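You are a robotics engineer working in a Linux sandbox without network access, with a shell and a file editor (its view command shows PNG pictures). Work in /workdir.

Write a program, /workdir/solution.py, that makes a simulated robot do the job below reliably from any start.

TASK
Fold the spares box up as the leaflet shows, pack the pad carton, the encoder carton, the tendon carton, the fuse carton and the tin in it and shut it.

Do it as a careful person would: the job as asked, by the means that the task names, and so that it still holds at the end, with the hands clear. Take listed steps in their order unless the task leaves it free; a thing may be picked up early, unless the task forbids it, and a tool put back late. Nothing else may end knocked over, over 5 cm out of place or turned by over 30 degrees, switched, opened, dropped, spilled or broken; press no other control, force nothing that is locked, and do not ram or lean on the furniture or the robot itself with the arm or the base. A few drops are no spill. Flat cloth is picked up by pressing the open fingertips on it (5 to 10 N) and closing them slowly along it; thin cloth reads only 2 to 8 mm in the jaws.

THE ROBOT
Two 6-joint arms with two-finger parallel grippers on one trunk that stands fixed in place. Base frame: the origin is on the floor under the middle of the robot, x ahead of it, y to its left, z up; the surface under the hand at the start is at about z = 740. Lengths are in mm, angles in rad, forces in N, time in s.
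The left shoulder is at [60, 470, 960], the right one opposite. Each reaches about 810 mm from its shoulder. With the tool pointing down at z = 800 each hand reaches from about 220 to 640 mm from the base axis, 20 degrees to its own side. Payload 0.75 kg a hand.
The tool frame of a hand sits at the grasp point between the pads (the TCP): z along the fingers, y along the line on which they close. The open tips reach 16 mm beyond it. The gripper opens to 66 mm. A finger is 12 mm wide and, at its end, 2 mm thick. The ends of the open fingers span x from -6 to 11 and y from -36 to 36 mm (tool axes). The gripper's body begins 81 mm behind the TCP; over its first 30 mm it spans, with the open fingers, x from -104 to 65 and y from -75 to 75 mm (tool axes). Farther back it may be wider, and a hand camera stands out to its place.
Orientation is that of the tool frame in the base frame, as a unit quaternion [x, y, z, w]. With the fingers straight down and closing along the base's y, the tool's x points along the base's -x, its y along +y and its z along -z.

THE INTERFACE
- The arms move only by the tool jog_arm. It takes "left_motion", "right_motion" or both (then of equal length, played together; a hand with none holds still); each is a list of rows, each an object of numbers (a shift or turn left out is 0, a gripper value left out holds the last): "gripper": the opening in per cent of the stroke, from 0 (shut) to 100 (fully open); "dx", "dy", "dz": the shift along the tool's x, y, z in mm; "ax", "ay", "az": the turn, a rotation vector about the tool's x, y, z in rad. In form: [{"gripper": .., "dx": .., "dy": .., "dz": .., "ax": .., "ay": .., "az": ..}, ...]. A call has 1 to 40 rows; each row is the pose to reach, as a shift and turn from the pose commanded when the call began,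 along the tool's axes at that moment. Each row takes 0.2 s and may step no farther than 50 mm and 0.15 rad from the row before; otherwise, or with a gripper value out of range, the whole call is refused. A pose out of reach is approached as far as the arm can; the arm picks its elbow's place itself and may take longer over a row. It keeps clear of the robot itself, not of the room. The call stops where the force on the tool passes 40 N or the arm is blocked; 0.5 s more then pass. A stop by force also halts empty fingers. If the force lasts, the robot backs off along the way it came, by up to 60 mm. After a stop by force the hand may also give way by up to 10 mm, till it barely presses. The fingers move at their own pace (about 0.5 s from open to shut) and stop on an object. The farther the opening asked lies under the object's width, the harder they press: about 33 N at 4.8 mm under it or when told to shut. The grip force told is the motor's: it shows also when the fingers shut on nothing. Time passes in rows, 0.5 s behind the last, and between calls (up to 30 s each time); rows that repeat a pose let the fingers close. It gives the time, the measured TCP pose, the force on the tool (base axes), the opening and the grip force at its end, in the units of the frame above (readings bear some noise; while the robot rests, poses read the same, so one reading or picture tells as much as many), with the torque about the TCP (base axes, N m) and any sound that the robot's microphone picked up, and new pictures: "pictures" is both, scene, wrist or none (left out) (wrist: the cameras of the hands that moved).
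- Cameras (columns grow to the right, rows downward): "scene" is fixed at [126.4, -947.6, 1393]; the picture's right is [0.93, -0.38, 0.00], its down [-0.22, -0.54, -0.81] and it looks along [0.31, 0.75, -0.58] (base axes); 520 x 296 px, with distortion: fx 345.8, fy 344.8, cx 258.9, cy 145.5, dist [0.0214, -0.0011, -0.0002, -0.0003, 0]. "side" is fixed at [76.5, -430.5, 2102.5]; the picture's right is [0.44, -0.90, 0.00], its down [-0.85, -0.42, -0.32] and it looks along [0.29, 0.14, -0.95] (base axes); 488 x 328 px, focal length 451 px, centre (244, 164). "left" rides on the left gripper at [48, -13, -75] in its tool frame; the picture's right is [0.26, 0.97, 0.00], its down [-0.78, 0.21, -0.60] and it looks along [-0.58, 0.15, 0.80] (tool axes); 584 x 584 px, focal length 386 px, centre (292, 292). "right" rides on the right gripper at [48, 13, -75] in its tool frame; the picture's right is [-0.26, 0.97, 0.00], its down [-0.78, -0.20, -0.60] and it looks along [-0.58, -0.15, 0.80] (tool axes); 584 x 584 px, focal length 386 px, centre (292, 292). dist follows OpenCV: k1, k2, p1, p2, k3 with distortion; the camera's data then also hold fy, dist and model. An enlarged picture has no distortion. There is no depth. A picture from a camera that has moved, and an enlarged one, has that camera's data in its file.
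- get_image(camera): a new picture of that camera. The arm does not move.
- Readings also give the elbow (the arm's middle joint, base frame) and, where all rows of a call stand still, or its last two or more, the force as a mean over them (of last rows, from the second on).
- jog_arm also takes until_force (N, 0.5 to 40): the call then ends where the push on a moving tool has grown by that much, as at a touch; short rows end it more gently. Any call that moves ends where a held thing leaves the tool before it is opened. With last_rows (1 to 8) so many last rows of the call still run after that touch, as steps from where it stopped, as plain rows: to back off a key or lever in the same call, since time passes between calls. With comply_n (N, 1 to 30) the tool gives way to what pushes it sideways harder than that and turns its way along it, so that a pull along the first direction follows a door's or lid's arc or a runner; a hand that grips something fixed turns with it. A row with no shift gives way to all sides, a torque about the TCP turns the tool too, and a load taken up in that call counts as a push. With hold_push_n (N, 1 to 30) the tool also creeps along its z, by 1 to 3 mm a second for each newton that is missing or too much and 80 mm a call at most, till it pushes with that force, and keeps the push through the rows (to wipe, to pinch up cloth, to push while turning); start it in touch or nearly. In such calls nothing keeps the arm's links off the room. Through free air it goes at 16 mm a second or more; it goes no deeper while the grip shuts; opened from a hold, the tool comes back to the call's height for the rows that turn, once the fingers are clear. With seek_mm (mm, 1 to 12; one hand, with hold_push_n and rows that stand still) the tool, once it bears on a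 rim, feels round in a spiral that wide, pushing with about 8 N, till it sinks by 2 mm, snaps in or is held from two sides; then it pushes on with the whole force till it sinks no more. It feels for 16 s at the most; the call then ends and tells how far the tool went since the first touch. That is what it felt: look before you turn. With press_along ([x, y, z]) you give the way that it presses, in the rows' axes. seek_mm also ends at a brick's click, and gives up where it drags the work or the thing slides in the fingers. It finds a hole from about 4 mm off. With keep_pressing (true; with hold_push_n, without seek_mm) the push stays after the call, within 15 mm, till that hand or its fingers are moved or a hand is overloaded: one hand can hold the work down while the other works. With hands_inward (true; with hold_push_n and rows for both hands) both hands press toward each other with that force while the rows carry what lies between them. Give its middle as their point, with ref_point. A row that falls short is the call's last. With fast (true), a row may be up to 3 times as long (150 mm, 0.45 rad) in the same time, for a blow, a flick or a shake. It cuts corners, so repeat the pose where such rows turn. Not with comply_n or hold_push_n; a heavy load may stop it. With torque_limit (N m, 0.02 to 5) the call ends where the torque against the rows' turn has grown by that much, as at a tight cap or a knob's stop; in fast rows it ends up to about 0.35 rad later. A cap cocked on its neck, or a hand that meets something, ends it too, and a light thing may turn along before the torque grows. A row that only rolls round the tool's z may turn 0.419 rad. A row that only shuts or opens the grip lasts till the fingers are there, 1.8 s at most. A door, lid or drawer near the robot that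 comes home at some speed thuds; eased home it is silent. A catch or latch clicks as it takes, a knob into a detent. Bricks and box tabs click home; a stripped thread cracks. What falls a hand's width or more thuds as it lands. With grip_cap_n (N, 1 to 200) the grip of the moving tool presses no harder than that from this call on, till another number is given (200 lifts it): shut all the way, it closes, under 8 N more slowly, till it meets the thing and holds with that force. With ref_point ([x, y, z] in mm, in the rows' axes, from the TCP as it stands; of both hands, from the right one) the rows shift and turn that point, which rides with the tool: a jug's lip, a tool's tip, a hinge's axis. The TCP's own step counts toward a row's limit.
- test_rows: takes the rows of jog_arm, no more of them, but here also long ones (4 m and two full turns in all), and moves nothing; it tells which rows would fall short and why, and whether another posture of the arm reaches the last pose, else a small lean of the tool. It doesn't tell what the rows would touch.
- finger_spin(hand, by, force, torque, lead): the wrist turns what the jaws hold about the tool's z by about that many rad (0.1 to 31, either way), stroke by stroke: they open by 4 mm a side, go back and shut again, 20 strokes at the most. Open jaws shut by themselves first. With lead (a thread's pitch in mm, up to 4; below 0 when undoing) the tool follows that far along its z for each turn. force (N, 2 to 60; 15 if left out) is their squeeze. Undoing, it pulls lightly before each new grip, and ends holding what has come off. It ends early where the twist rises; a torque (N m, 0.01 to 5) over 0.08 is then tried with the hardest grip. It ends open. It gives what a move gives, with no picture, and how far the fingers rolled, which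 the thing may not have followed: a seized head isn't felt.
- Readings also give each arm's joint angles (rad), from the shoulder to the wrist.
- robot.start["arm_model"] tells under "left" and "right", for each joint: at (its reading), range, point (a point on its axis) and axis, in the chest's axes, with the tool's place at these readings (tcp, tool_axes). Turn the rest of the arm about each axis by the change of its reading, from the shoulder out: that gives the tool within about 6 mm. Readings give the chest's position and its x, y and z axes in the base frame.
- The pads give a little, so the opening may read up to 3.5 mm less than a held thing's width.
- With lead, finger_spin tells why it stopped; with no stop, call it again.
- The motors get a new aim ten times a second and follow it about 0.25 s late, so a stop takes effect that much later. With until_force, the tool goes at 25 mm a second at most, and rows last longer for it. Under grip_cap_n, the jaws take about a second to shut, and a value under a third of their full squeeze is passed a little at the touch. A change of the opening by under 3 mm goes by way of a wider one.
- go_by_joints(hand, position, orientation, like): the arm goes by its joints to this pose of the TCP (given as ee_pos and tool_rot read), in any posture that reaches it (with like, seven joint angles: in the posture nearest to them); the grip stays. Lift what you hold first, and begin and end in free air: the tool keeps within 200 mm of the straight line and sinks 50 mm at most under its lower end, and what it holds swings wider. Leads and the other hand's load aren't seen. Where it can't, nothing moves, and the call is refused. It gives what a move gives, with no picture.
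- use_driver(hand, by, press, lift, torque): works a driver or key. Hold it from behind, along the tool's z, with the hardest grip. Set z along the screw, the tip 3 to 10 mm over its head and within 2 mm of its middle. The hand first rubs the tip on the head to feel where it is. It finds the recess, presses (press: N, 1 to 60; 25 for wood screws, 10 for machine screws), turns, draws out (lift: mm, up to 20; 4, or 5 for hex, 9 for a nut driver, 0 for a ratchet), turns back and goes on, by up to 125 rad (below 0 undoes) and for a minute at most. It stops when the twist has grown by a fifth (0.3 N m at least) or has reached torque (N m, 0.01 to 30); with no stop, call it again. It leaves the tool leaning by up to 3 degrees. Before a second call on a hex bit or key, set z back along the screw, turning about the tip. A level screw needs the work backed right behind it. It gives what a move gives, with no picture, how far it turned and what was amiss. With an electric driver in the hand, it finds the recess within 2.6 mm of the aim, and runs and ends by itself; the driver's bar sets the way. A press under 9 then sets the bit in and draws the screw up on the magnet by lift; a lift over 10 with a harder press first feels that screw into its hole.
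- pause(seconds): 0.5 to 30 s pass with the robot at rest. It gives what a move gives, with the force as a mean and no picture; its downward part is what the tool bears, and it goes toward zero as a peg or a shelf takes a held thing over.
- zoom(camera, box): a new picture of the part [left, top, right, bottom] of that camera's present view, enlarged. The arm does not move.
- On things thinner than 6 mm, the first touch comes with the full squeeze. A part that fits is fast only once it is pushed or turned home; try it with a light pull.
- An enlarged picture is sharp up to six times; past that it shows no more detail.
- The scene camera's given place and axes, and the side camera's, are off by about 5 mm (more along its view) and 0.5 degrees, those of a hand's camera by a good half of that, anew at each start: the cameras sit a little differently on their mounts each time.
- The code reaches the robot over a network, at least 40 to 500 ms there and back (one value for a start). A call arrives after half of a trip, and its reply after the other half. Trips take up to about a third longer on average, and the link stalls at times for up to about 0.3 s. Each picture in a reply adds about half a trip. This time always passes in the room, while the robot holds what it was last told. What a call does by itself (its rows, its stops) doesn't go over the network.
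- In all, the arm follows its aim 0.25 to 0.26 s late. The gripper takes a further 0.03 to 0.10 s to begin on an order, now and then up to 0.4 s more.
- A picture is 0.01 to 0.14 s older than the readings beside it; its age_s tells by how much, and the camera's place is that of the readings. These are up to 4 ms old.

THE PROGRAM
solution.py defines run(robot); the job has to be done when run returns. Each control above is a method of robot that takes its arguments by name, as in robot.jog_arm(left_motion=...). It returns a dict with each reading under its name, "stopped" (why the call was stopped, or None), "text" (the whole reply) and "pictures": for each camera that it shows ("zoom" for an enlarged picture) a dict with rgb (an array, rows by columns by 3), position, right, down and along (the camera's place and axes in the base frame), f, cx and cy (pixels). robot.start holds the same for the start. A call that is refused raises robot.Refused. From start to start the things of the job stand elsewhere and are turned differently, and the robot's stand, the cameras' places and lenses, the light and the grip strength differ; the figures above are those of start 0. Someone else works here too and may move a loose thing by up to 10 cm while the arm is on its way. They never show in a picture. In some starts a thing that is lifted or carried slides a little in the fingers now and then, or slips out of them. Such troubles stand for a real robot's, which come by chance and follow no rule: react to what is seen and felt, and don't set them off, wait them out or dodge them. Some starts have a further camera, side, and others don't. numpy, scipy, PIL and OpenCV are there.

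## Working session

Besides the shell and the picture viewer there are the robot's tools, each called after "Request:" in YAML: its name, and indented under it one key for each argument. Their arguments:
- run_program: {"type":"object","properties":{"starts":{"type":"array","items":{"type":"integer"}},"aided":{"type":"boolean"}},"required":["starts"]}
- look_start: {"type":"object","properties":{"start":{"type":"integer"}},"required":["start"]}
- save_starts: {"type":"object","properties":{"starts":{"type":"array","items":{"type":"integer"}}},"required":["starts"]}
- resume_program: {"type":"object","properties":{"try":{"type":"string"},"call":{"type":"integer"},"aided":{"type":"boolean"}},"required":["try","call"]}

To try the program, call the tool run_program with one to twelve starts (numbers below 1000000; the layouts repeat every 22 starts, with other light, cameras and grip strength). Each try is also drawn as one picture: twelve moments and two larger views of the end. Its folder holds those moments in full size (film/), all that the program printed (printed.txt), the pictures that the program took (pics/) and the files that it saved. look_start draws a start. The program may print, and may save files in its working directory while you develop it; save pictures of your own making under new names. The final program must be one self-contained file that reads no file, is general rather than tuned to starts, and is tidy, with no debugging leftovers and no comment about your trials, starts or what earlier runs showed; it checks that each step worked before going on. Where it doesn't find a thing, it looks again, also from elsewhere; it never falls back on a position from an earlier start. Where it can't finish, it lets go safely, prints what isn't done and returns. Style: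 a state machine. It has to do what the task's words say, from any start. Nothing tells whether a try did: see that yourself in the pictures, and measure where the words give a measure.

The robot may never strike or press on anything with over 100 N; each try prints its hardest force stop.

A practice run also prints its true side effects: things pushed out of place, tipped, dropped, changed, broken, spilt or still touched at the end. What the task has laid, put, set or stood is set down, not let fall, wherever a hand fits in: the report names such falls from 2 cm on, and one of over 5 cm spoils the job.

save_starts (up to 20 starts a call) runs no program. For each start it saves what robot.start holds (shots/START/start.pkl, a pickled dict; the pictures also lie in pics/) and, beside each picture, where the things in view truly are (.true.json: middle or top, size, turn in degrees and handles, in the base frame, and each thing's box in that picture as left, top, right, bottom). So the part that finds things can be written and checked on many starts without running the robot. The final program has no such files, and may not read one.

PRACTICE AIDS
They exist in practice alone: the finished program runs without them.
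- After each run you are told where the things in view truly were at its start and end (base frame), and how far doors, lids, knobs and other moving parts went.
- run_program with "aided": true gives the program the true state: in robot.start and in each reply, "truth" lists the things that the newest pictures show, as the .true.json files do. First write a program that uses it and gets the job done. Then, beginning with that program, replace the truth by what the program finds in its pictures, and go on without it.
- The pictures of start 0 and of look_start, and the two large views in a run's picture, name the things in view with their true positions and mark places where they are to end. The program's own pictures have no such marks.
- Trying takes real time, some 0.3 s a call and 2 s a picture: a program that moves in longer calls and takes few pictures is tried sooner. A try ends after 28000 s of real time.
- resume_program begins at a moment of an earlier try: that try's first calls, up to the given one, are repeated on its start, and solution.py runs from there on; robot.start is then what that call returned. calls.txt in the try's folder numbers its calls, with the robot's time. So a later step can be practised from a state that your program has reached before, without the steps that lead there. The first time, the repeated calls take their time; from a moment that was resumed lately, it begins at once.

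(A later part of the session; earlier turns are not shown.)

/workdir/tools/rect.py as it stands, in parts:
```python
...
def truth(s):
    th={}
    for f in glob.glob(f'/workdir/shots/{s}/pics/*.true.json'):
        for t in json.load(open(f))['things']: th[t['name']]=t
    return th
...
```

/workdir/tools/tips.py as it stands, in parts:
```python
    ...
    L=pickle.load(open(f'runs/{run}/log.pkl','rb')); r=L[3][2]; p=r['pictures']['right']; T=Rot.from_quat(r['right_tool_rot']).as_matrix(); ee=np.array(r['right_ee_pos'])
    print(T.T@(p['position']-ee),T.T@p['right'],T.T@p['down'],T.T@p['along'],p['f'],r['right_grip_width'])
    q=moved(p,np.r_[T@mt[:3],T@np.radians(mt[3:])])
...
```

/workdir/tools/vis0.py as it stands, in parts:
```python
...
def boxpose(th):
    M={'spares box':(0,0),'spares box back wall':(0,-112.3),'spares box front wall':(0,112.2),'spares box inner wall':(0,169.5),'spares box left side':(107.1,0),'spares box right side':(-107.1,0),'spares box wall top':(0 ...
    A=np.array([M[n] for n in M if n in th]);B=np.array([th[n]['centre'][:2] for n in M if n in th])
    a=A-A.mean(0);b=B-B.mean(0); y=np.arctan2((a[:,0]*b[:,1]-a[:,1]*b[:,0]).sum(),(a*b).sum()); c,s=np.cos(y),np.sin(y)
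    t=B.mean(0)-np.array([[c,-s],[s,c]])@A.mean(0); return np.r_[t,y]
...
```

View /workdir/out/a.png

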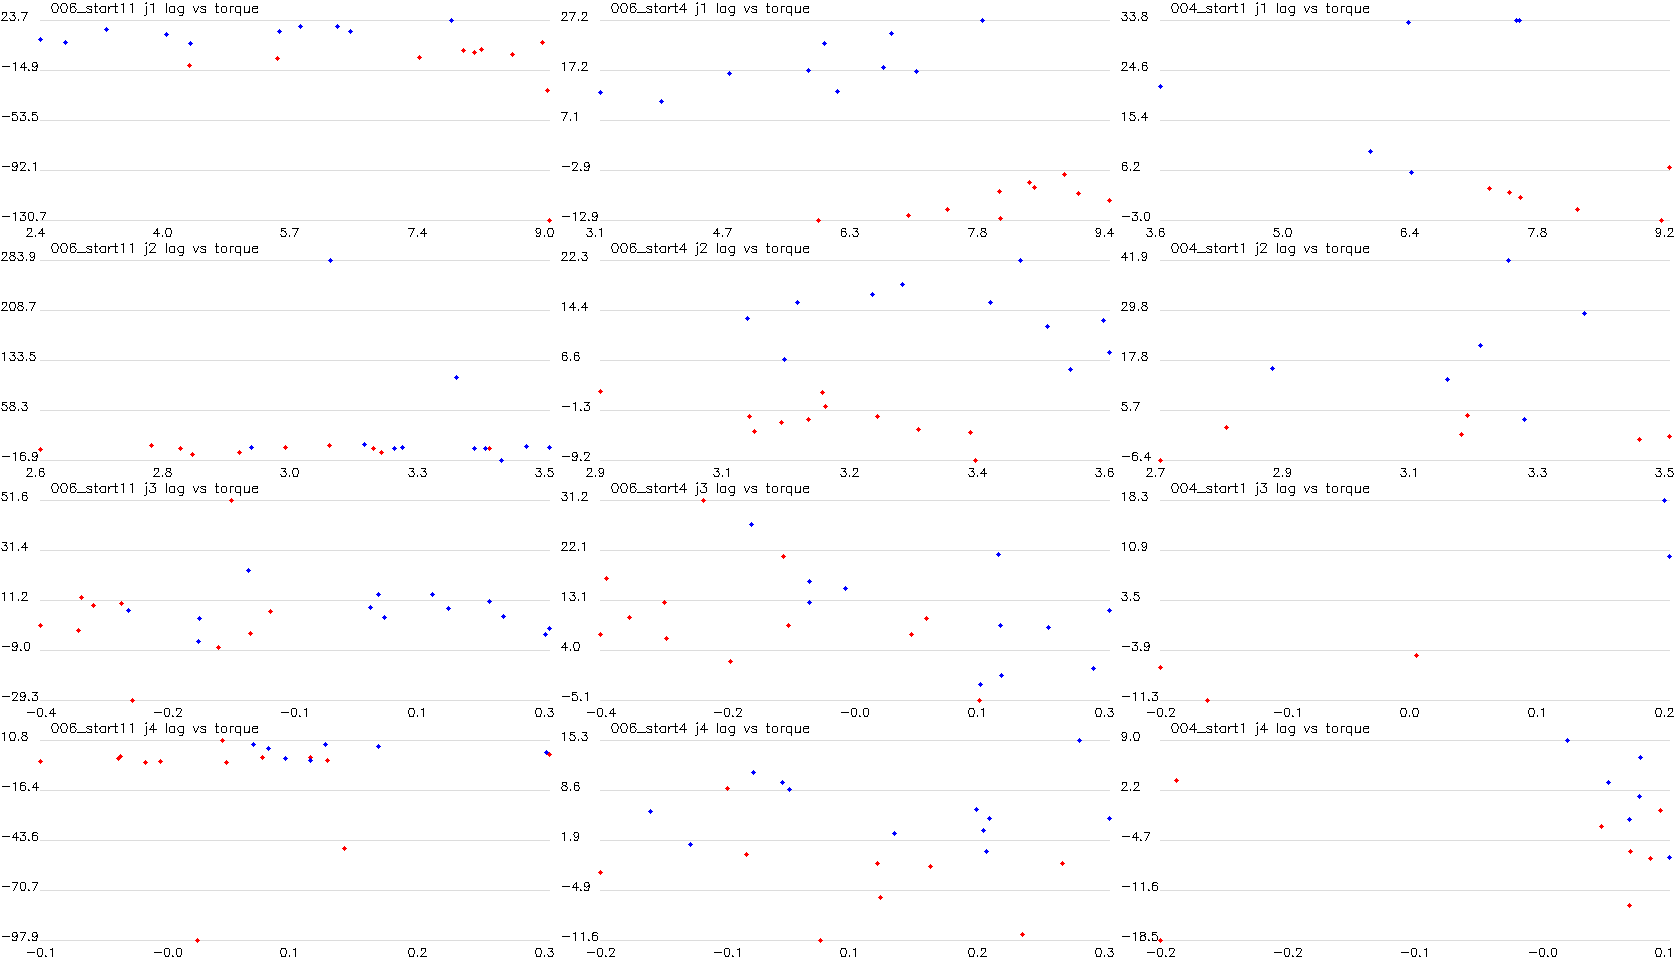

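```bash
mkdir -p /workdir/src; cd /workdir; cat > src/a_geom.py <<'E'
"""Folds the spares box as its leaflet shows, packs the four cartons and the tin, and shuts it.

Lengths are in mm. A pose is a 4 x 4 matrix; a hand's pose is that of the point midway between
its fingertips. The box frame lies on the table under the middle of the box's floor, with y
toward the front wall and z up.
"""
import cv2
import numpy as np
from scipy.ndimage import map_coordinates
from scipy.spatial.transform import Rotation

X, Y, Z = np.eye(3)
TABLE = 740.0


# ---------------------------------------------------------------- geometry

def vec(*values):
    return np.array(values, float)


def unit(v):
    return v / np.linalg.norm(v, axis=-1, keepdims=True)


def sind(degrees):
    return np.sin(np.radians(degrees))


def cosd(degrees):
    return np.cos(np.radians(degrees))


def wrap(angle):
    return (angle + np.pi) % (2 * np.pi) - np.pi


def rot(rotvec):
    return cv2.Rodrigues(np.asarray(rotvec, float))[0]


def rotvec(matrix):
    return Rotation.from_matrix(matrix).as_rotvec()


def pose(position=(0, 0, 0), axes=np.eye(3)):
    out = np.eye(4)
    out[:3, :3], out[:3, 3] = axes, position
    return out


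def turn(axis, angle, point=(0, 0, 0)):
    """The rigid motion that turns by `angle` (rad) about `axis` through `point`."""
    axes = rot(axis * angle)
    return pose(point - axes @ point, axes)


def hand_pose(position, along, across):
    """A pose with the fingers pointing `along` and closing, as nearly as may be, `across`."""
    z = unit(along)
    y = unit(across - z * (across @ z))
    return pose(position, np.column_stack([np.cross(y, z), y, z]))


def carry(frame, points):
    return np.asarray(points, float) @ frame[:3, :3].T + frame[:3, 3]


def shifted(frame, shift):
    return pose(shift) @ frame


def blend(a, b, share):
    spin = rotvec(a[:3, :3].T @ b[:3, :3])
    return pose(a[:3, 3] + share * (b[:3, 3] - a[:3, 3]), a[:3, :3] @ rot(share * spin))


def apart(a, b):
    """The distance (mm) and the angle (rad) between two poses."""
    return np.linalg.norm(a[:3, 3] - b[:3, 3]), np.linalg.norm(rotvec(a[:3, :3].T @ b[:3, :3]))


class Trouble(Exception):
    """A step did not go as it should."""


E
cat > src/b_arm.py <<'E'
# ---------------------------------------------------------------- the arms

TIP = pose((3.6, 0, 16))                                   # the fingertips' middle, seen from the TCP
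STROKE = 66.0                                              # the fingers' widest opening
JOINTS = [0, 1, 3, 4, 5, 6]                                # the readings that are real joints
PLAY = vec(3.0, 15.0, 9.5, 3.0, 4.5, 2.5) * 1e-3           # half of each joint's dead band, rad
SAG = vec(0, 2.3, 1.7, 0, 0, 0) * 1e-3                     # rad per N m of the arm's weight
JOINT_STEP = vec(0.10, 0.08, 0.11, 0.13, 0.13, 0.25)       # rad per row in free travel
FORWARD = np.column_stack([-Z, Y, X])                      # the tool's axes with a straight wrist


class Arm:
    """One arm's kinematics, and what it was last told.

    Joint vectors are true angles: the motors' readings plus `zero`, which is found from pictures.
    """

    def __init__(self, start, name):
        model = start["arm_model"][name]
        points = np.array(model["point"]) + start["chest position"]
        self.name = name
        self.sign = model["axis"][0][2]
        self.limits = np.array(model["range"])[JOINTS]
        self.shoulder = points[1]
        upper = points[3] - points[1]
        self.upper = np.linalg.norm(upper)
        self.fore = np.linalg.norm(points[5] - points[3])
        self.hand = np.linalg.norm(np.add(model["tcp"], start["chest position"]) - points[5])
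        heading = rot(Z * self.sign * model["at"][0]) @ X
        self.crank = np.arctan2(upper @ heading, upper[2]) - model["at"][1]
        self.zero = np.zeros(6)
        self.bias = np.zeros(6)         # lag that sag and dead band leave unexplained
        self.drive = np.zeros(6)        # the side of its dead band on which each joint is driven
        self.told = None                # the TCP pose that the robot takes as commanded
        self.opening = STROKE
        self.read(start)
        self.goal = self.joints

    def read(self, reply):
        self.tcp = pose(reply[self.name + "_ee_pos"],
                        Rotation.from_quat(reply[self.name + "_tool_rot"]).as_matrix())
        self.motors = np.array(reply[self.name + "_joint angles"])[JOINTS]
        self.width = reply[self.name + "_grip_width"]
        for _ in range(2):              # the pose is read more finely than the angles
            tip, axes, points = self.chain(self.motors)
            wanted = self.tcp @ TIP
            jacobian = np.vstack([np.cross(axes, tip[:3, 3] - points).T / 0.1, axes.T / 0.001])
            miss = np.r_[(wanted - tip)[:3, 3] / 0.1, rotvec(wanted[:3, :3] @ tip[:3, :3].T) / 0.001]
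            self.motors += np.linalg.solve(jacobian.T @ jacobian + np.eye(6) / 0.001 ** 2, jacobian.T @ miss)

    @property
    def joints(self):
        return self.motors + self.zero

    @property
    def pose(self):
        return self.fk(self.joints)

    @property
    def aimed(self):
        return self.fk(self.goal)

    def chain(self, q):
        """The hand's pose, and each joint's axis and a point on it."""
        base = rot(Z * self.sign * q[0])
        elbow = self.shoulder + base @ rot(Y * (q[1] + self.crank)) @ Z * self.upper
        fore = base @ rot(Y * (q[1] + q[2] - np.pi / 2))
        wrist = elbow + fore[:, 0] * self.fore
        bent = fore @ rot(X * self.sign * q[3]) @ rot(Y * q[4])
        tip = pose(wrist + bent[:, 0] * self.hand, bent @ rot(X * self.sign * q[5]) @ FORWARD) @ TIP
        axes = np.array([Z * self.sign, base[:, 1], base[:, 1], fore[:, 0] * self.sign,
                         bent[:, 1], bent[:, 0] * self.sign])
        return tip, axes, np.array([self.shoulder, self.shoulder, elbow, wrist, wrist, wrist])

    def fk(self, q):
        return self.chain(q)[0]

    def ik(self, tip, margin=0.03):
        """The joints for a hand pose, elbow up and wrist bent down; None where it is out of reach."""
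        reach = carry(tip, -TIP[:3, 3] - Z * self.hand) - self.shoulder
        span = np.linalg.norm(reach)
        if not 150 < span < self.upper + self.fore - 4:
            return None
        heading = np.arctan2(reach[1], reach[0])
        lift = np.arccos((self.upper ** 2 + span ** 2 - self.fore ** 2) / (2 * self.upper * span))
        bend = np.arccos((span ** 2 - self.upper ** 2 - self.fore ** 2) / (2 * self.upper * self.fore))
        q1 = np.arccos(reach[2] / span) - lift - self.crank
        q2 = bend + self.crank
        m = (rot(Z * heading) @ rot(Y * (q1 + q2 - np.pi / 2))).T @ tip[:3, :3] @ FORWARD.T
        q = vec(self.sign * heading, q1, q2, self.sign * np.arctan2(m[1, 0], -m[2, 0]),
                np.arccos(np.clip(m[0, 0], -1, 1)), self.sign * np.arctan2(m[0, 1], m[0, 2]))
        motors = q - self.zero
        inside = (motors > self.limits[:, 0] + margin).all() and (motors < self.limits[:, 1] - margin).all()
        return q if inside and q[4] > 0.2 else None

    def sag(self, q):
        """How far the arm's weight turns each joint from its command."""
        tip, axes, points = self.chain(q)
        shoulder, elbow, wrist = points[1:4]
        outer = 0.73 * (0.3 * elbow + 0.7 * wrist) + 0.72 * (0.55 * wrist + 0.45 * tip[:3, 3])
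        inner = 0.8 * (0.28 * shoulder + 0.72 * elbow)
        lever = np.cross(axes[1], Z) * 9.81e-3
        return SAG * vec(0, (inner + outer - 2.25 * shoulder) @ lever, (outer - 1.45 * elbow) @ lever, 0, 0, 0)

    def command(self, q):
        """The TCP pose to command so that the joints come to rest at q."""
        return self.fk(q - self.zero - self.sag(q) - self.bias + PLAY * self.drive) @ pose(-TIP[:3, 3])

    def line(self, poses, speed, spin):
        """Joint vectors, one a row, that lead from the last goal straight through the poses."""
        out, here, q = [], self.aimed, self.goal
        for there in poses:
            length, angle = apart(here, there)
            count = max(1, int(np.ceil(max(length / speed, angle / spin) * 5 - 1e-6)))
            for i in range(1, count + 1):
                following = self.ik(blend(here, there, i / count), margin=0.0)
                if following is None or np.abs(following - q).max() > 1.0:
                    raise Trouble(f"the {self.name} hand can't reach {np.round(there[:3, 3])}")
                out += self.sweep(q, following)
                q = following
            here = there
        return out

    @staticmethod
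    def sweep(start, end):
        """Joint vectors, one a row, that lead evenly from start to end."""
        count = max(1, int(np.ceil(np.abs((end - start) / JOINT_STEP).max())))
        return list(start + np.outer(np.arange(1, count + 1) / count, end - start))


class Hands:
    """Moves the arms, making up for their joints' sag and dead band."""

    def __init__(self, robot):
        self.robot = robot
        self.left, self.right = Arm(robot.start, "left"), Arm(robot.start, "right")
        self.reply = robot.start

    def call(self, control, **arguments):
        self.reply = getattr(self.robot, control)(**arguments)
        for arm in (self.left, self.right):
            if arm.name + "_ee_pos" in self.reply:
                arm.read(self.reply)
        return self.reply

    def anchor(self, arm):
        """Makes the commanded pose known, by commanding the pose that the arm is in."""
        arm.goal, arm.drive = arm.joints, np.zeros(6)
        arm.told = arm.command(arm.goal)
        try:
            self.call("go_by_joints", hand=arm.name, position=arm.told[:3, 3].tolist(),
                      orientation=Rotation.from_matrix(arm.told[:3, :3]).as_quat().tolist())
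        except self.robot.Refused:
            pass

    def play(self, tracks, free=True, **options):
        """Plays {arm: [(joints, opening), ...]} row by row; `free` tells that nothing is touched."""
        length = max(map(len, tracks.values()))
        steps = {}
        for arm, track in tracks.items():
            if arm.told is None:
                self.anchor(arm)
            last = arm.joints if free else arm.goal
            steps[arm] = []
            for q, opening in track + [track[-1]] * (length - len(track)):
                arm.drive = np.clip(arm.drive + (q - last) / 0.002, -1, 1)
                steps[arm].append((arm.command(q), opening))
                last = q
            arm.goal, arm.opening = track[-1]
        rows = {arm: [] for arm in tracks}
        for i in range(length):
            before = {arm: rows[arm][-1][0] if i else arm.told for arm in tracks}
            parts = int(max(max(np.divide(apart(before[arm], steps[arm][i][0]), (48, 0.145))) for arm in tracks)) + 1
            for arm in tracks:
                target, opening = steps[arm][i]
                rows[arm] += [(blend(before[arm], target, k / parts), opening) for k in range(1, parts + 1)]
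        total = len(next(iter(rows.values())))
        for first in range(0, total, 40):
            motion = {}
            for arm in tracks:
                origin = np.linalg.inv(arm.told)
                motion[arm.name + "_motion"] = [self.row(origin @ target, opening)
                                                for target, opening in rows[arm][first:first + 40]]
                arm.told = rows[arm][first:first + 40][-1][0]
            reply = self.call("jog_arm", **motion, **options)
            if reply["stopped"] or "out of reach" in reply["text"]:
                for arm in tracks:
                    arm.told, arm.goal = None, arm.joints
                raise Trouble(reply["stopped"] or "a pose was out of reach")

    @staticmethod
    def row(step, opening):
        values = [*step[:3, 3], *rotvec(step[:3, :3]), np.clip(100 * opening / STROKE, 0, 100)]
        return dict(zip(("dx", "dy", "dz", "ax", "ay", "az", "gripper"), map(float, values)))

    def move(self, arm, poses, opening=None, speed=120.0, spin=0.6, free=True, **options):
        """Leads one hand straight through the poses, at `speed` mm and `spin` rad a second at most."""
        opening = arm.opening if opening is None else opening
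        self.play({arm: [(q, opening) for q in arm.line(poses, speed, spin)]}, free, **options)

    def settle(self, arm, within=0.8, tries=4):
        """In free air, corrects the hand until it is that near its goal."""
        for _ in range(tries):
            miss = arm.joints - arm.goal
            if apart(arm.pose, arm.aimed)[0] < within and np.abs(miss).max() < 0.012:
                break
            arm.bias += 0.5 * np.clip(miss, -0.012, 0.012) * (np.abs(arm.drive) > 0.9)
            self.play({arm: [(arm.goal, arm.opening)]})

    def grip(self, arm, opening, **options):
        self.play({arm: [(arm.goal, opening)] * 2}, False, **options)


E
cat > src/c_box.py <<'E'
# ---------------------------------------------------------------- the box's shape

CARD = 2.5                      # thickness


def both_halves(half):
    return half + [(-x, y) for x, y in half[::-1]]


def make_panels():
    """name: (parent, a point of the crease, the way out from it, outline), as the blank lies flat."""
    panels = {
        "floor": (None, (0, 0), Y, both_halves([(81.4, 86.6), (81.4, -86.7)])),
        "front": ("floor", (0, 86.6), Y, both_halves([(83, 137.6), (83, 86.6)])),
        "rim": ("front", (0, 137.6), Y, both_halves([(78.8, 144.4), (78.8, 137.6)])),
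        "inner": ("rim", (0, 144.4), Y, both_halves([(27, 193.5), (28.5, 196.6), (61.5, 196.6), (63, 193.5),
                                                     (76, 193.5), (78.8, 144.4)])),
        "back": ("floor", (0, -86.7), -Y, both_halves([(81.5, -86.7), (81.5, -137.5)])),
        "lid": ("back", (0, -137.5), -Y, both_halves([(77.5, -137.5), (77.5, -301.3)])),
        "flap": ("lid", (0, -301.3), -Y, both_halves([(72.3, -301.3), (60.5, -344.3)])),
    }
    side = [(81.4, 84.1), (132.5, 84.1), (132.5, -84.1), (81.4, -84.1)]
    ear = [(84.8, 142.4), (120.8, 142.4), (130.8, 122.7), (130.8, 83.2), (84.8, 83.2)]
    wing = [(77.5, -144.3), (86, -146.3), (94, -151.5), (103, -161), (111.5, -174.5), (120.2, -191.7),
            (120.2, -278), (77.5, -294.3)]
    for s in (1, -1):
        panels["side", s] = ("floor", (81.4 * s, 0), X * s, [(x * s, y) for x, y in side])
        for e in (1, -1):
            panels["ear", s, e] = (("side", s), (0, 83.2 * e), Y * e, [(x * s, y * e) for x, y in ear])
        panels["wing", s] = ("lid", (76.4 * s, 0), X * s, [(x * s, y) for x, y in wing])
    return {name: (parent, vec(*point, CARD / 2), way, np.array([(x, y, CARD / 2) for x, y in outline]))
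            for name, (parent, point, way, outline) in panels.items()}


PANELS = make_panels()
CREASES = list(PANELS)[1:]


def edge_samples(outline, step=4.0):
    """Points along a panel's outline, and the outward direction at each."""
    points, outward = [], []
    for a, b in zip(outline, np.roll(outline, -1, axis=0)):
        length = np.linalg.norm(b - a)
        if length >= 8:
            normal = np.cross(b - a, Z) / length
            normal *= np.sign(normal @ (a - outline.mean(axis=0)))
            for s in np.linspace(2.5, length - 2.5, max(2, int(length / step))):
                points.append(a + (b - a) * s / length)
                outward.append(normal)
    return np.array(points), np.array(outward)


SAMPLES = {name: edge_samples(panel[3]) for name, panel in PANELS.items()}


def folded(angles, floor=np.eye(4)):
    """Where each panel is carried when the creases are at these angles (degrees; flat if left out)."""
    frames = {"floor": floor}
    for name in CREASES:
        parent, point, way, _ = PANELS[name]
        frames[name] = frames[parent] @ turn(np.cross(way, Z), np.radians(angles.get(name, 0.0)), point)
    return frames


def lineage(name):
    """The creases between a panel and the floor."""
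    return [] if name == "floor" else [name] + lineage(PANELS[name][0])


E
cat > src/d_vision.py <<'E'
# ---------------------------------------------------------------- seeing

class View:
    """A picture with its camera. Card is told from the table by its redness, log(red / green)."""

    def __init__(self, picture, arm=None):
        self.picture, self.arm = picture, arm
        self.rgb = picture["rgb"]
        self.log = np.log(cv2.GaussianBlur(self.rgb.astype(np.float32), (0, 0), 0.8) + 4)
        self.red = self.log[..., 0] - self.log[..., 1]
        self.light = self.log.max(axis=2)
        axes = Rotation.from_matrix(np.column_stack([picture[k] for k in ("right", "down", "along")]))
        self.given = self.frame = pose(picture["position"], axes.as_matrix())
        if arm:
            self.motors = arm.motors.copy()
            self.mount = np.linalg.inv(arm.fk(arm.motors)) @ self.given

    @property
    def eye(self):
        return self.frame[:3, 3]

    def project(self, points):
        p = self.picture
        local = (points - self.eye) @ self.frame[:3, :3]
        xy = local[..., :2] / np.maximum(local[..., 2:], 1.0)
        if "dist" in p:
            square = np.minimum((xy ** 2).sum(axis=-1, keepdims=True), 2.0)
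            xy = xy * (1 + p["dist"][0] * square + p["dist"][1] * square ** 2)
        return xy * (p["f"], p.get("fy", p["f"])) + (p["cx"], p["cy"])

    def gradient(self, points, normals):
        """How far each point's image moves along its normal as the point moves in space."""
        at = self.project(points)
        return np.column_stack([((self.project(points + 0.1 * axis) - at) * normals).sum(axis=1) / 0.1
                                for axis in np.eye(3)])

    @staticmethod
    def sample(image, pixels, outside=np.nan):
        return map_coordinates(image, [pixels[..., 1] - 0.5, pixels[..., 0] - 0.5], order=1, cval=outside)

    def paint(self, polygons):
        """A mask of what the polygons cover."""
        mask = np.zeros(self.red.shape, np.uint8)
        for polygon in polygons:
            depth = (polygon - self.eye) @ self.frame[:3, 2] - 15
            kept = []
            for a, b, da, db in zip(polygon, np.roll(polygon, -1, axis=0), depth, np.roll(depth, -1)):
                kept += [a] * int(da > 0) + [a + (b - a) * da / (da - db + 1e-9)] * int(da * db < 0)
            if len(kept) > 2:
                cv2.fillPoly(mask, [np.rint((self.project(np.array(kept)) - 0.5) * 8).astype(np.int32)], 1, shift=3)
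        return mask

    def steps(self, pixels, normals, reach, card):
        """Along each normal, the offset (px) at which card gives way to what lies behind; nan if none."""
        offsets = np.arange(-reach - 4, reach + 4.01, 0.5)
        beside = normals[:, None, None, ::-1] * (-1, 1) * vec(-2, 0, 2)[:, None]
        grid = pixels[:, None, None] + normals[:, None, None] * offsets[:, None, None] + beside
        red = self.sample(self.red, grid).mean(axis=2)
        light = self.sample(self.light, grid, 0.0).min(axis=2)
        inner, outer = red[:, :-16], red[:, 16:]
        drop = red[:, 5:-11] - red[:, 11:-5]
        offsets = offsets[8:-8]
        fits = ((inner - outer > 0.04) & (inner - outer < 0.3) & (np.abs(inner - card) < 0.06)
                & (np.minimum(light[:, :-16], light[:, 16:]) > np.log(45)))
        score = np.where(fits, np.minimum(drop, 0.1 + 0.1 * drop), 0) * np.exp(-0.25 * (offsets / reach) ** 2)
        rows, best = np.arange(len(pixels)), np.clip(np.nan_to_num(score).argmax(axis=1), 1, len(offsets) - 2)
        before, peak, after = (drop[rows, best + k] for k in (-1, 0, 1))
        fine = np.clip(0.25 * (before - after) / np.minimum(before - 2 * peak + after, -1e-6), -0.5, 0.5)
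        return np.where(score[rows, best] > 0.022, offsets[best] + fine, np.nan)


def plan_view(view, image, step, height=TABLE):
    """The image as seen from above on a level plane, and the base-frame point of each cell."""
    x, y = np.meshgrid(np.arange(100, 800, step), np.arange(-750, 500, step), indexing="ij")
    points = np.dstack([x, y, np.full(x.shape, height)])
    ahead = (points - view.eye) @ view.frame[:3, 2] > 20
    return np.where(ahead, view.sample(image, view.project(points)), np.nan), points


def table_redness(view):
    """The table's redness: the lower one of the two common values on the table's plane."""
    red, points = plan_view(view, view.red, 8.0)
    light, _ = plan_view(view, view.light, 8.0)
    blue, _ = plan_view(view, view.log[..., 1] - view.log[..., 2], 8.0)
    usable = (points[..., 0] > 250) & (points[..., 0] < 620) & (points[..., 1] < 200) & (light > np.log(70))
    if usable.sum() < 50:
        return np.nan
    usable &= blue > np.percentile(blue[usable], 70) - 0.15
    return np.percentile(red[usable], 20)


def find_blank(views):
    """Searches the whole table for the flat blank: (x, y, yaw) and how well it matches, up to 1."""
    step, evidence = 4.0, 0
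    for view in views:
        red, points = plan_view(view, view.red - table_redness(view), step)
        lit = plan_view(view, view.light, step)[0] > np.log(60)
        evidence = evidence + lit * (1.0 * ((red > 0.055) & (red < 0.16)) - 1.0 * (red < 0.04))
    half = 95
    padded = cv2.copyMakeBorder(np.clip(evidence, -1, 1).astype(np.float32), *[half] * 4, cv2.BORDER_CONSTANT)
    best = (-1, None)
    for yaw in np.radians(np.arange(-180, 180, 3)):
        shape = np.zeros((2 * half + 1,) * 2, np.uint8)
        for panel in PANELS.values():
            cv2.fillPoly(shape, [np.rint(carry(turn(Z, yaw), panel[3])[:, 1::-1] / step + half).astype(np.int32)], 1)
        template = 2.0 * shape - cv2.dilate(shape, np.ones((15, 15), np.uint8))
        _, score, _, (j, i) = cv2.minMaxLoc(cv2.matchTemplate(padded, template.astype(np.float32), cv2.TM_CCORR))
        best = max(best, (score / np.abs(template).sum(), (*points[i, j, :2], yaw)), key=lambda b: b[0])
    return vec(*best[1]), best[0]


class World:
    """A Kalman filter on the box's place and creases, the joints' zeros and the cameras' mounts."""

    PLACE = slice(0, 3)
    ANGLES = slice(3, 16)
    ZERO = {"left": slice(16, 22), "right": slice(22, 28)}
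    MOUNT = {"left": slice(28, 34), "right": slice(34, 40), "scene": slice(40, 46)}
    SHAKE = slice(46, 52)       # the error of a camera's place in one single picture

    def __init__(self):
        self.x = np.zeros(52)
        self.cov = np.diag(np.r_[[20, 20, 0.1], [1e-4] * 13, [0.015, 0.005, 0.008, 0.05, 0.05, 0.07] * 2,
                                 [4, 4, 4, 0.005, 0.005, 0.005] * 2, [6, 6, 6, 0.008, 0.008, 0.008], [1] * 6] ** 2)

    @property
    def box(self):
        return pose((self.x[0], self.x[1], TABLE), rot(Z * self.x[2]))

    @property
    def angles(self):
        return dict(zip(CREASES, np.degrees(self.x[self.ANGLES])))

    def reset(self, index, values, spread):
        """Forgets what is known of some entries, and puts a guess in its place."""
        self.x[index] = values
        self.cov[index, :] = self.cov[:, index] = 0
        index = np.atleast_1d(np.arange(len(self.x))[index])
        self.cov[index, index] = np.square(spread)

    def expect(self, crease, degrees, spread):
        self.reset(3 + CREASES.index(crease), np.radians(degrees), np.radians(spread))

    def loosen(self, distance):
        """Allows for the box having slid about that far."""
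        self.reset(self.PLACE, self.x[self.PLACE], (distance, distance, distance / 150))

    def aim(self, view):
        """Sets the view's camera where the filter has it."""
        mount = self.x[self.MOUNT[view.arm.name if view.arm else "scene"]] + self.x[self.SHAKE]
        nominal = view.arm.fk(view.motors + self.x[self.ZERO[view.arm.name]]) @ view.mount if view.arm else view.given
        view.frame = nominal @ pose(mount[:3], rot(mount[3:]))

    def jacobian(self, view, points, normals, panels):
        """How each point's image moves along its normal with each entry of the filter."""
        grad = view.gradient(points, normals)
        out = np.zeros((len(points), len(self.x)))

        def about(axis, point):
            return np.cross(points - point, grad) @ axis

        out[:, :2], out[:, 2] = grad[:, :2], about(Z, self.box[:3, 3])
        frames = folded(self.angles, self.box)
        for i, crease in enumerate(CREASES):
            carried = np.isin(panels, [k for k, name in enumerate(PANELS) if crease in lineage(name)])
            _, point, way, _ = PANELS[crease]
            out[:, 3 + i] = carried * about(frames[crease][:3, :3] @ np.cross(way, Z), carry(frames[crease], point))
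        axes = view.frame[:3, :3]
        camera = -np.hstack([grad @ axes, np.cross(points - view.eye, grad) @ axes])
        out[:, self.MOUNT[view.arm.name if view.arm else "scene"]] = out[:, self.SHAKE] = camera
        if view.arm:
            _, axes, pivots = view.arm.chain(view.motors + self.x[self.ZERO[view.arm.name]])
            out[:, self.ZERO[view.arm.name]] = -np.column_stack([about(a, p) for a, p in zip(axes, pivots)])
        return out

    def outline(self, view):
        """Points of the box's silhouette: on the flat blank, their panels, their pixels and normals."""
        frames = folded(self.angles, self.box)
        mask = view.paint([carry(frames[name], panel[3] + Z * face * CARD / 2)
                           for name, panel in PANELS.items() for face in (-1, 1)])
        found = []
        for k, name in enumerate(PANELS):
            flat, outward = SAMPLES[name]
            axes, points = frames[name][:3, :3], carry(frames[name], flat)
            pixels = view.project(points)
            along = view.project(points + np.cross(outward, Z) @ axes.T) - pixels
            normals = unit(along[:, ::-1] * (-1, 1) + 1e-9)
            normals *= np.sign(((view.project(points + outward @ axes.T) - pixels) * normals).sum(axis=1))[:, None]
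            face = np.sign(((view.project(points + axes[:, 2]) - pixels) * normals).sum(axis=1))
            flat = flat + np.outer(face, Z) * CARD / 2
            pixels = view.project(carry(frames[name], flat))
            free = np.all([view.sample(mask, pixels + normals * gap, 1) == 0 for gap in (2.5, 4, 6)], axis=0)
            free &= (points - view.eye) @ view.frame[:3, 2] > 25
            found.append((flat[free], np.full(free.sum(), k), pixels[free], normals[free]))
        return *(np.concatenate(part) for part in zip(*found)), mask

    def placed(self, flat, panels):
        frames = np.array(list(folded(self.angles, self.box).values()))[panels]
        return np.einsum("nij,nj->ni", frames[:, :3, :3], flat) + frames[:, :3, 3]

    def observe(self, views):
        """Fits the filter to the silhouettes in the views; gives the share of lit edge points that match."""
        self.reset(self.SHAKE, 0, (0.25, 0.25, 0.25, 0.001, 0.001, 0.001))
        prior, information = self.x.copy(), np.linalg.inv(self.cov)
        reaches = []
        for view in views:
            self.aim(view)
            flat, panels, _, normals, _ = self.outline(view)
            jacobian = self.jacobian(view, self.placed(flat, panels), normals, panels)
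            spread = np.sqrt(((jacobian @ self.cov) * jacobian).sum(axis=1))
            reaches.append(min(2.5 * np.percentile(np.r_[spread, 1], 80), 50))
        for shrink in (1, 1, 0.7, 0.5, 0.35, 0.2, 0.1, 0.05, 0):
            matches, lit = [], 0
            for view, reach in zip(views, reaches):
                self.aim(view)
                reach = np.ceil(max(reach * shrink, 3))
                flat, panels, pixels, normals, mask = self.outline(view)
                card = view.red[(mask > 0) & (view.light > np.log(60))]
                if len(flat) and len(card):
                    offsets = view.steps(pixels, normals, reach, np.percentile(card, 60))
                    good = np.isfinite(offsets)
                    lit += np.all([view.sample(view.light, pixels + normals * k, 0.0) > np.log(60)
                                   for k in (-5, 5)], axis=0).sum()
                    matches.append((view, reach, flat[good], panels[good], normals[good],
                                    (pixels + normals * offsets[:, None])[good]))
            for narrowing in (3, 5, 8):
                total, pull, matched = information.copy(), information @ (self.x - prior), 0
                for view, reach, flat, panels, normals, seen in matches:
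                    self.aim(view)
                    points = self.placed(flat, panels)
                    miss = ((view.project(points) - seen) * normals).sum(axis=1)
                    jacobian = self.jacobian(view, points, normals, panels)
                    scale = max(0.6, reach / narrowing)
                    weight = 0.4 / (scale ** 2 + miss ** 2)
                    total += jacobian.T @ (jacobian * weight[:, None])
                    pull += jacobian.T @ (weight * miss)
                    matched += (np.abs(miss) < 1.5).sum()
                self.x -= np.linalg.solve(total, pull)
        self.cov = np.linalg.inv(total)
        for view in views:
            self.aim(view)
        return matched, lit


E
cat > tools/tv.py <<'E'
import sys,time; sys.path.insert(0,'/workdir/tools')
exec(''.join(open(f'/workdir/src/{n}.py').read() for n in('a_geom','b_arm','c_box','d_vision')))
import pickle,vis0
np.set_printoptions(suppress=True,linewidth=220,precision=2)
for s in list(range(24))+[44,45]:
    st=pickle.load(open(f'shots/{s}/start.pkl','rb')); box=vis0.boxpose(vis0.truth(s)); t=time.time()
    L,R=Arm(st,'left'),Arm(st,'right')
    v=View(st['pictures']['scene']); p,sc=find_blank([v]); w=World(); w.x[:3]=p; t1=time.time()
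    m=w.observe([v]); e1=w.x[:3]-box; m2=w.observe([View(st['pictures']['right'],R)]);m3=w.observe([View(st['pictures']['left'],L)])
    print(s,apart(R.pose,R.tcp@TIP)[0].round(2),np.abs(L.ik(L.pose)-L.joints).max().round(5),(p-box)*[1,1,57],round(sc,2),m,e1*[1,1,57],m2,m3,(w.x[:3]-box)*[1,1,57],round(t1-t,1),round(time.time()-t1,1))
print(R.crank,R.upper,R.fore,R.hand,R.sag(R.joints))
E
python3 tools/tv.py
```

```text
0 0.03 0.0 [  0.   -16.96  -0.63] 0.88 (np.int64(354), np.int64(354)) [ 1.27 -6.42  0.19] (np.int64(236), np.int64(236)) (np.int64(48), np.int64(49)) [-0.62 -4.77  0.27] 0.4 1.2
1 0.01 0.0 [ 9.96 -3.25 -1.52] 0.88 (np.int64(334), np.int64(342)) [ 6.63 -3.3  -0.27] (np.int64(257), np.int64(257)) (0, 0) [ 1.57 -3.81 -0.1 ] 0.4 1.0
2 0.03 0.0 [-0.92  5.21  1.38] 0.93 (np.int64(349), np.int64(361)) [-3.73  0.91  0.25] (np.int64(242), np.int64(238)) (0, 0) [-0.82  2.08  0.16] 0.4 1.0
3 0.02 0.0 [ -14.85 -164.08  171.8 ] 0.69 (np.int64(151), np.int64(358)) [  -2.22 -143.46  176.13] (np.int64(72), np.int64(301)) (np.int64(24), np.int64(63)) [ -10.84 -143.92  176.38] 0.4 1.2
4 0.0 0.0 [-0.42 -1.32 -0.96] 0.92 (np.int64(361), np.int64(365)) [ 3.45  0.84 -0.33] (np.int64(244), np.int64(246)) (np.int64(33), np.int64(34)) [ 0.49  2.81 -0.18] 0.4 1.0
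5 0.01 0.0 [  0.71 -13.99  -0.7 ] 0.84 (np.int64(276), np.int64(277)) [-11.83  -6.88  -0.14] (np.int64(132), np.int64(135)) (np.int64(52), np.int64(52)) [-2.14 -3.42  0.13] 0.3 0.7
6 0.03 0.0 [-6.01 12.83  1.18] 0.83 (np.int64(301), np.int64(266)) [-2.68  7.78  0.26] (np.int64(196), np.int64(206)) (np.int64(36), np.int64(38)) [-1.09  1.94  0.28] 0.3 0.6
7 0.01 0.0 [ -83.97 -104.06  195.18] 0.62 (np.int64(188), np.int64(348)) [ -90.01 -115.45  180.15] (np.int64(43), np.int64(157)) (np.int64(15), np.int64(41)) [-111.3  -120.89  179.44] 0.2 0.6
8 0.01 0.0 [ 1.31 11.7  -0.9 ] 0.92 (np.int64(355), np.int64(340)) [-2.26 10.15  0.07] (np.int64(154), np.int64(155)) (np.int64(22), np.int64(28)) [-3.27  5.17 -0.04] 0.3 0.6
9 0.0 0.0 [-11.03 -10.81   1.3 ] 0.93 (np.int64(352), np.int64(359)) [-9.65 -7.71  0.16] (np.int64(231), np.int64(231)) (np.int64(20), np.int64(46)) [ 2.56 -5.52 -0.29] 0.3 0.7
10 0.01 0.0 [ 7.84 -2.3   0.53] 0.91 (np.int64(357), np.int64(358)) [10.25  2.67 -0.  ] (np.int64(230), np.int64(234)) (np.int64(40), np.int64(40)) [-1.22  3.01  0.31] 0.3 0.7
11 0.03 0.0 [10.01  6.81 -0.98] 0.94 (np.int64(340), np.int64(361)) [ 1.89 -0.45 -0.1 ] (np.int64(256), np.int64(274)) (np.int64(40), np.int64(42)) [-3.32 -2.9   0.06] 0.2 0.7
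12 0.01 0.0 [-0.17 -1.76 -1.21] 0.85 (np.int64(285), np.int64(343)) [-0.13 -2.58 -0.28] (np.int64(126), np.int64(127)) (0, 0) [ 4.52 -0.96 -0.15] 0.3 0.5
13 0.01 0.0 [-1.06  5.03  0.43] 0.67 (np.int64(237), np.int64(232)) [ 0.89 -3.01 -0.15] (np.int64(111), np.int64(112)) (np.int64(71), np.int64(71)) [ 0.93  0.33 -0.11] 0.3 0.6
14 0.03 0.0 [ 7.93  1.75 -1.48] 0.82 (np.int64(311), np.int64(306)) [4.98 8.09 0.31] (np.int64(145), np.int64(139)) (np.int64(54), np.int64(54)) [4.07 4.3  0.17] 0.3 0.6
15 0.01 0.0 [-11.95 -11.94   0.85] 0.9 (np.int64(359), np.int64(365)) [-8.7  -2.81  0.36] (np.int64(204), np.int64(204)) (np.int64(28), np.int64(41)) [ 3.03 -2.83 -0.19] 0.2 0.6
16 0.03 0.0 [15.69 -2.15 -1.55] 0.89 (np.int64(326), np.int64(294)) [12.35 -3.39 -0.99] (np.int64(142), np.int64(146)) (np.int64(53), np.int64(52)) [ 7.14 -4.88 -0.81] 0.2 0.6
17 0.05 0.0 [  2.42 -12.24  -0.31] 0.92 (np.int64(357), np.int64(357)) [ 3.33 -7.42 -0.64] (np.int64(289), np.int64(292)) (np.int64(31), np.int64(30)) [-0.29 -2.6  -0.43] 0.2 0.6
18 0.03 0.0 [-0.33 10.17 -0.89] 0.86 (np.int64(291), np.int64(374)) [-1.88  7.74 -0.09] (np.int64(122), np.int64(134)) (0, 0) [-2.14  4.02 -0.18] 0.3 0.5
19 0.02 0.0 [-0.05 -1.99  1.32] 0.92 (np.int64(360), np.int64(362)) [0.87 3.67 0.  ] (np.int64(289), np.int64(291)) (np.int64(84), np.int64(85)) [-1.35  0.03  0.13] 0.2 0.7
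20 0.03 0.0 [-5.27 -4.04 -0.56] 0.92 (np.int64(361), np.int64(364)) [-14.75  -4.37   0.28] (np.int64(268), np.int64(272)) (np.int64(103), np.int64(104)) [-5.18 -8.45  0.04] 0.3 0.7
21 0.03 0.0 [-0.41  8.11 -0.43] 0.9 (np.int64(341), np.int64(349)) [-1.7   2.33  0.  ] (np.int64(155), np.int64(167)) (np.int64(27), np.int64(37)) [ 1.7   0.44 -0.07] 0.2 0.6
22 0.02 0.0 [11.94  2.96 -0.67] 0.94 (np.int64(357), np.int64(357)) [13.3  -0.14 -0.48] (np.int64(217), np.int64(218)) (np.int64(43), np.int64(44)) [ 0.32 -1.78  0.02] 0.2 0.7
23 0.01 0.0 [-14.01  -7.45   1.5 ] 0.88 (np.int64(350), np.int64(354)) [-6.68 -3.14  0.1 ] (np.int64(158), np.int64(160)) (np.int64(44), np.int64(43)) [-4.07 -5.82 -0.07] 0.2 0.6
44 0.01 0.0 [ 3.9  -1.16 -0.69] 0.92 (np.int64(355), np.int64(357)) [ 2.52  0.71 -0.03] (np.int64(234), np.int64(234)) (np.int64(48), np.int64(49)) [ 0.02 -0.4   0.05] 0.2 0.6
45 0.01 0.0 [ 9.98 -3.42 -1.46] 0.9 (np.int64(336), np.int64(359)) [ 8.79 -0.53  0.02] (np.int64(267), np.int64(268)) (np.int64(43), np.int64(42)) [ 4.31 -5.09  0.07] 0.4 0.8
0.1960986534803889 305.89128787855344 299.98829977184107 199.81986888195073 [0.   0.02 0.01 0.   0.   0.  ]
```

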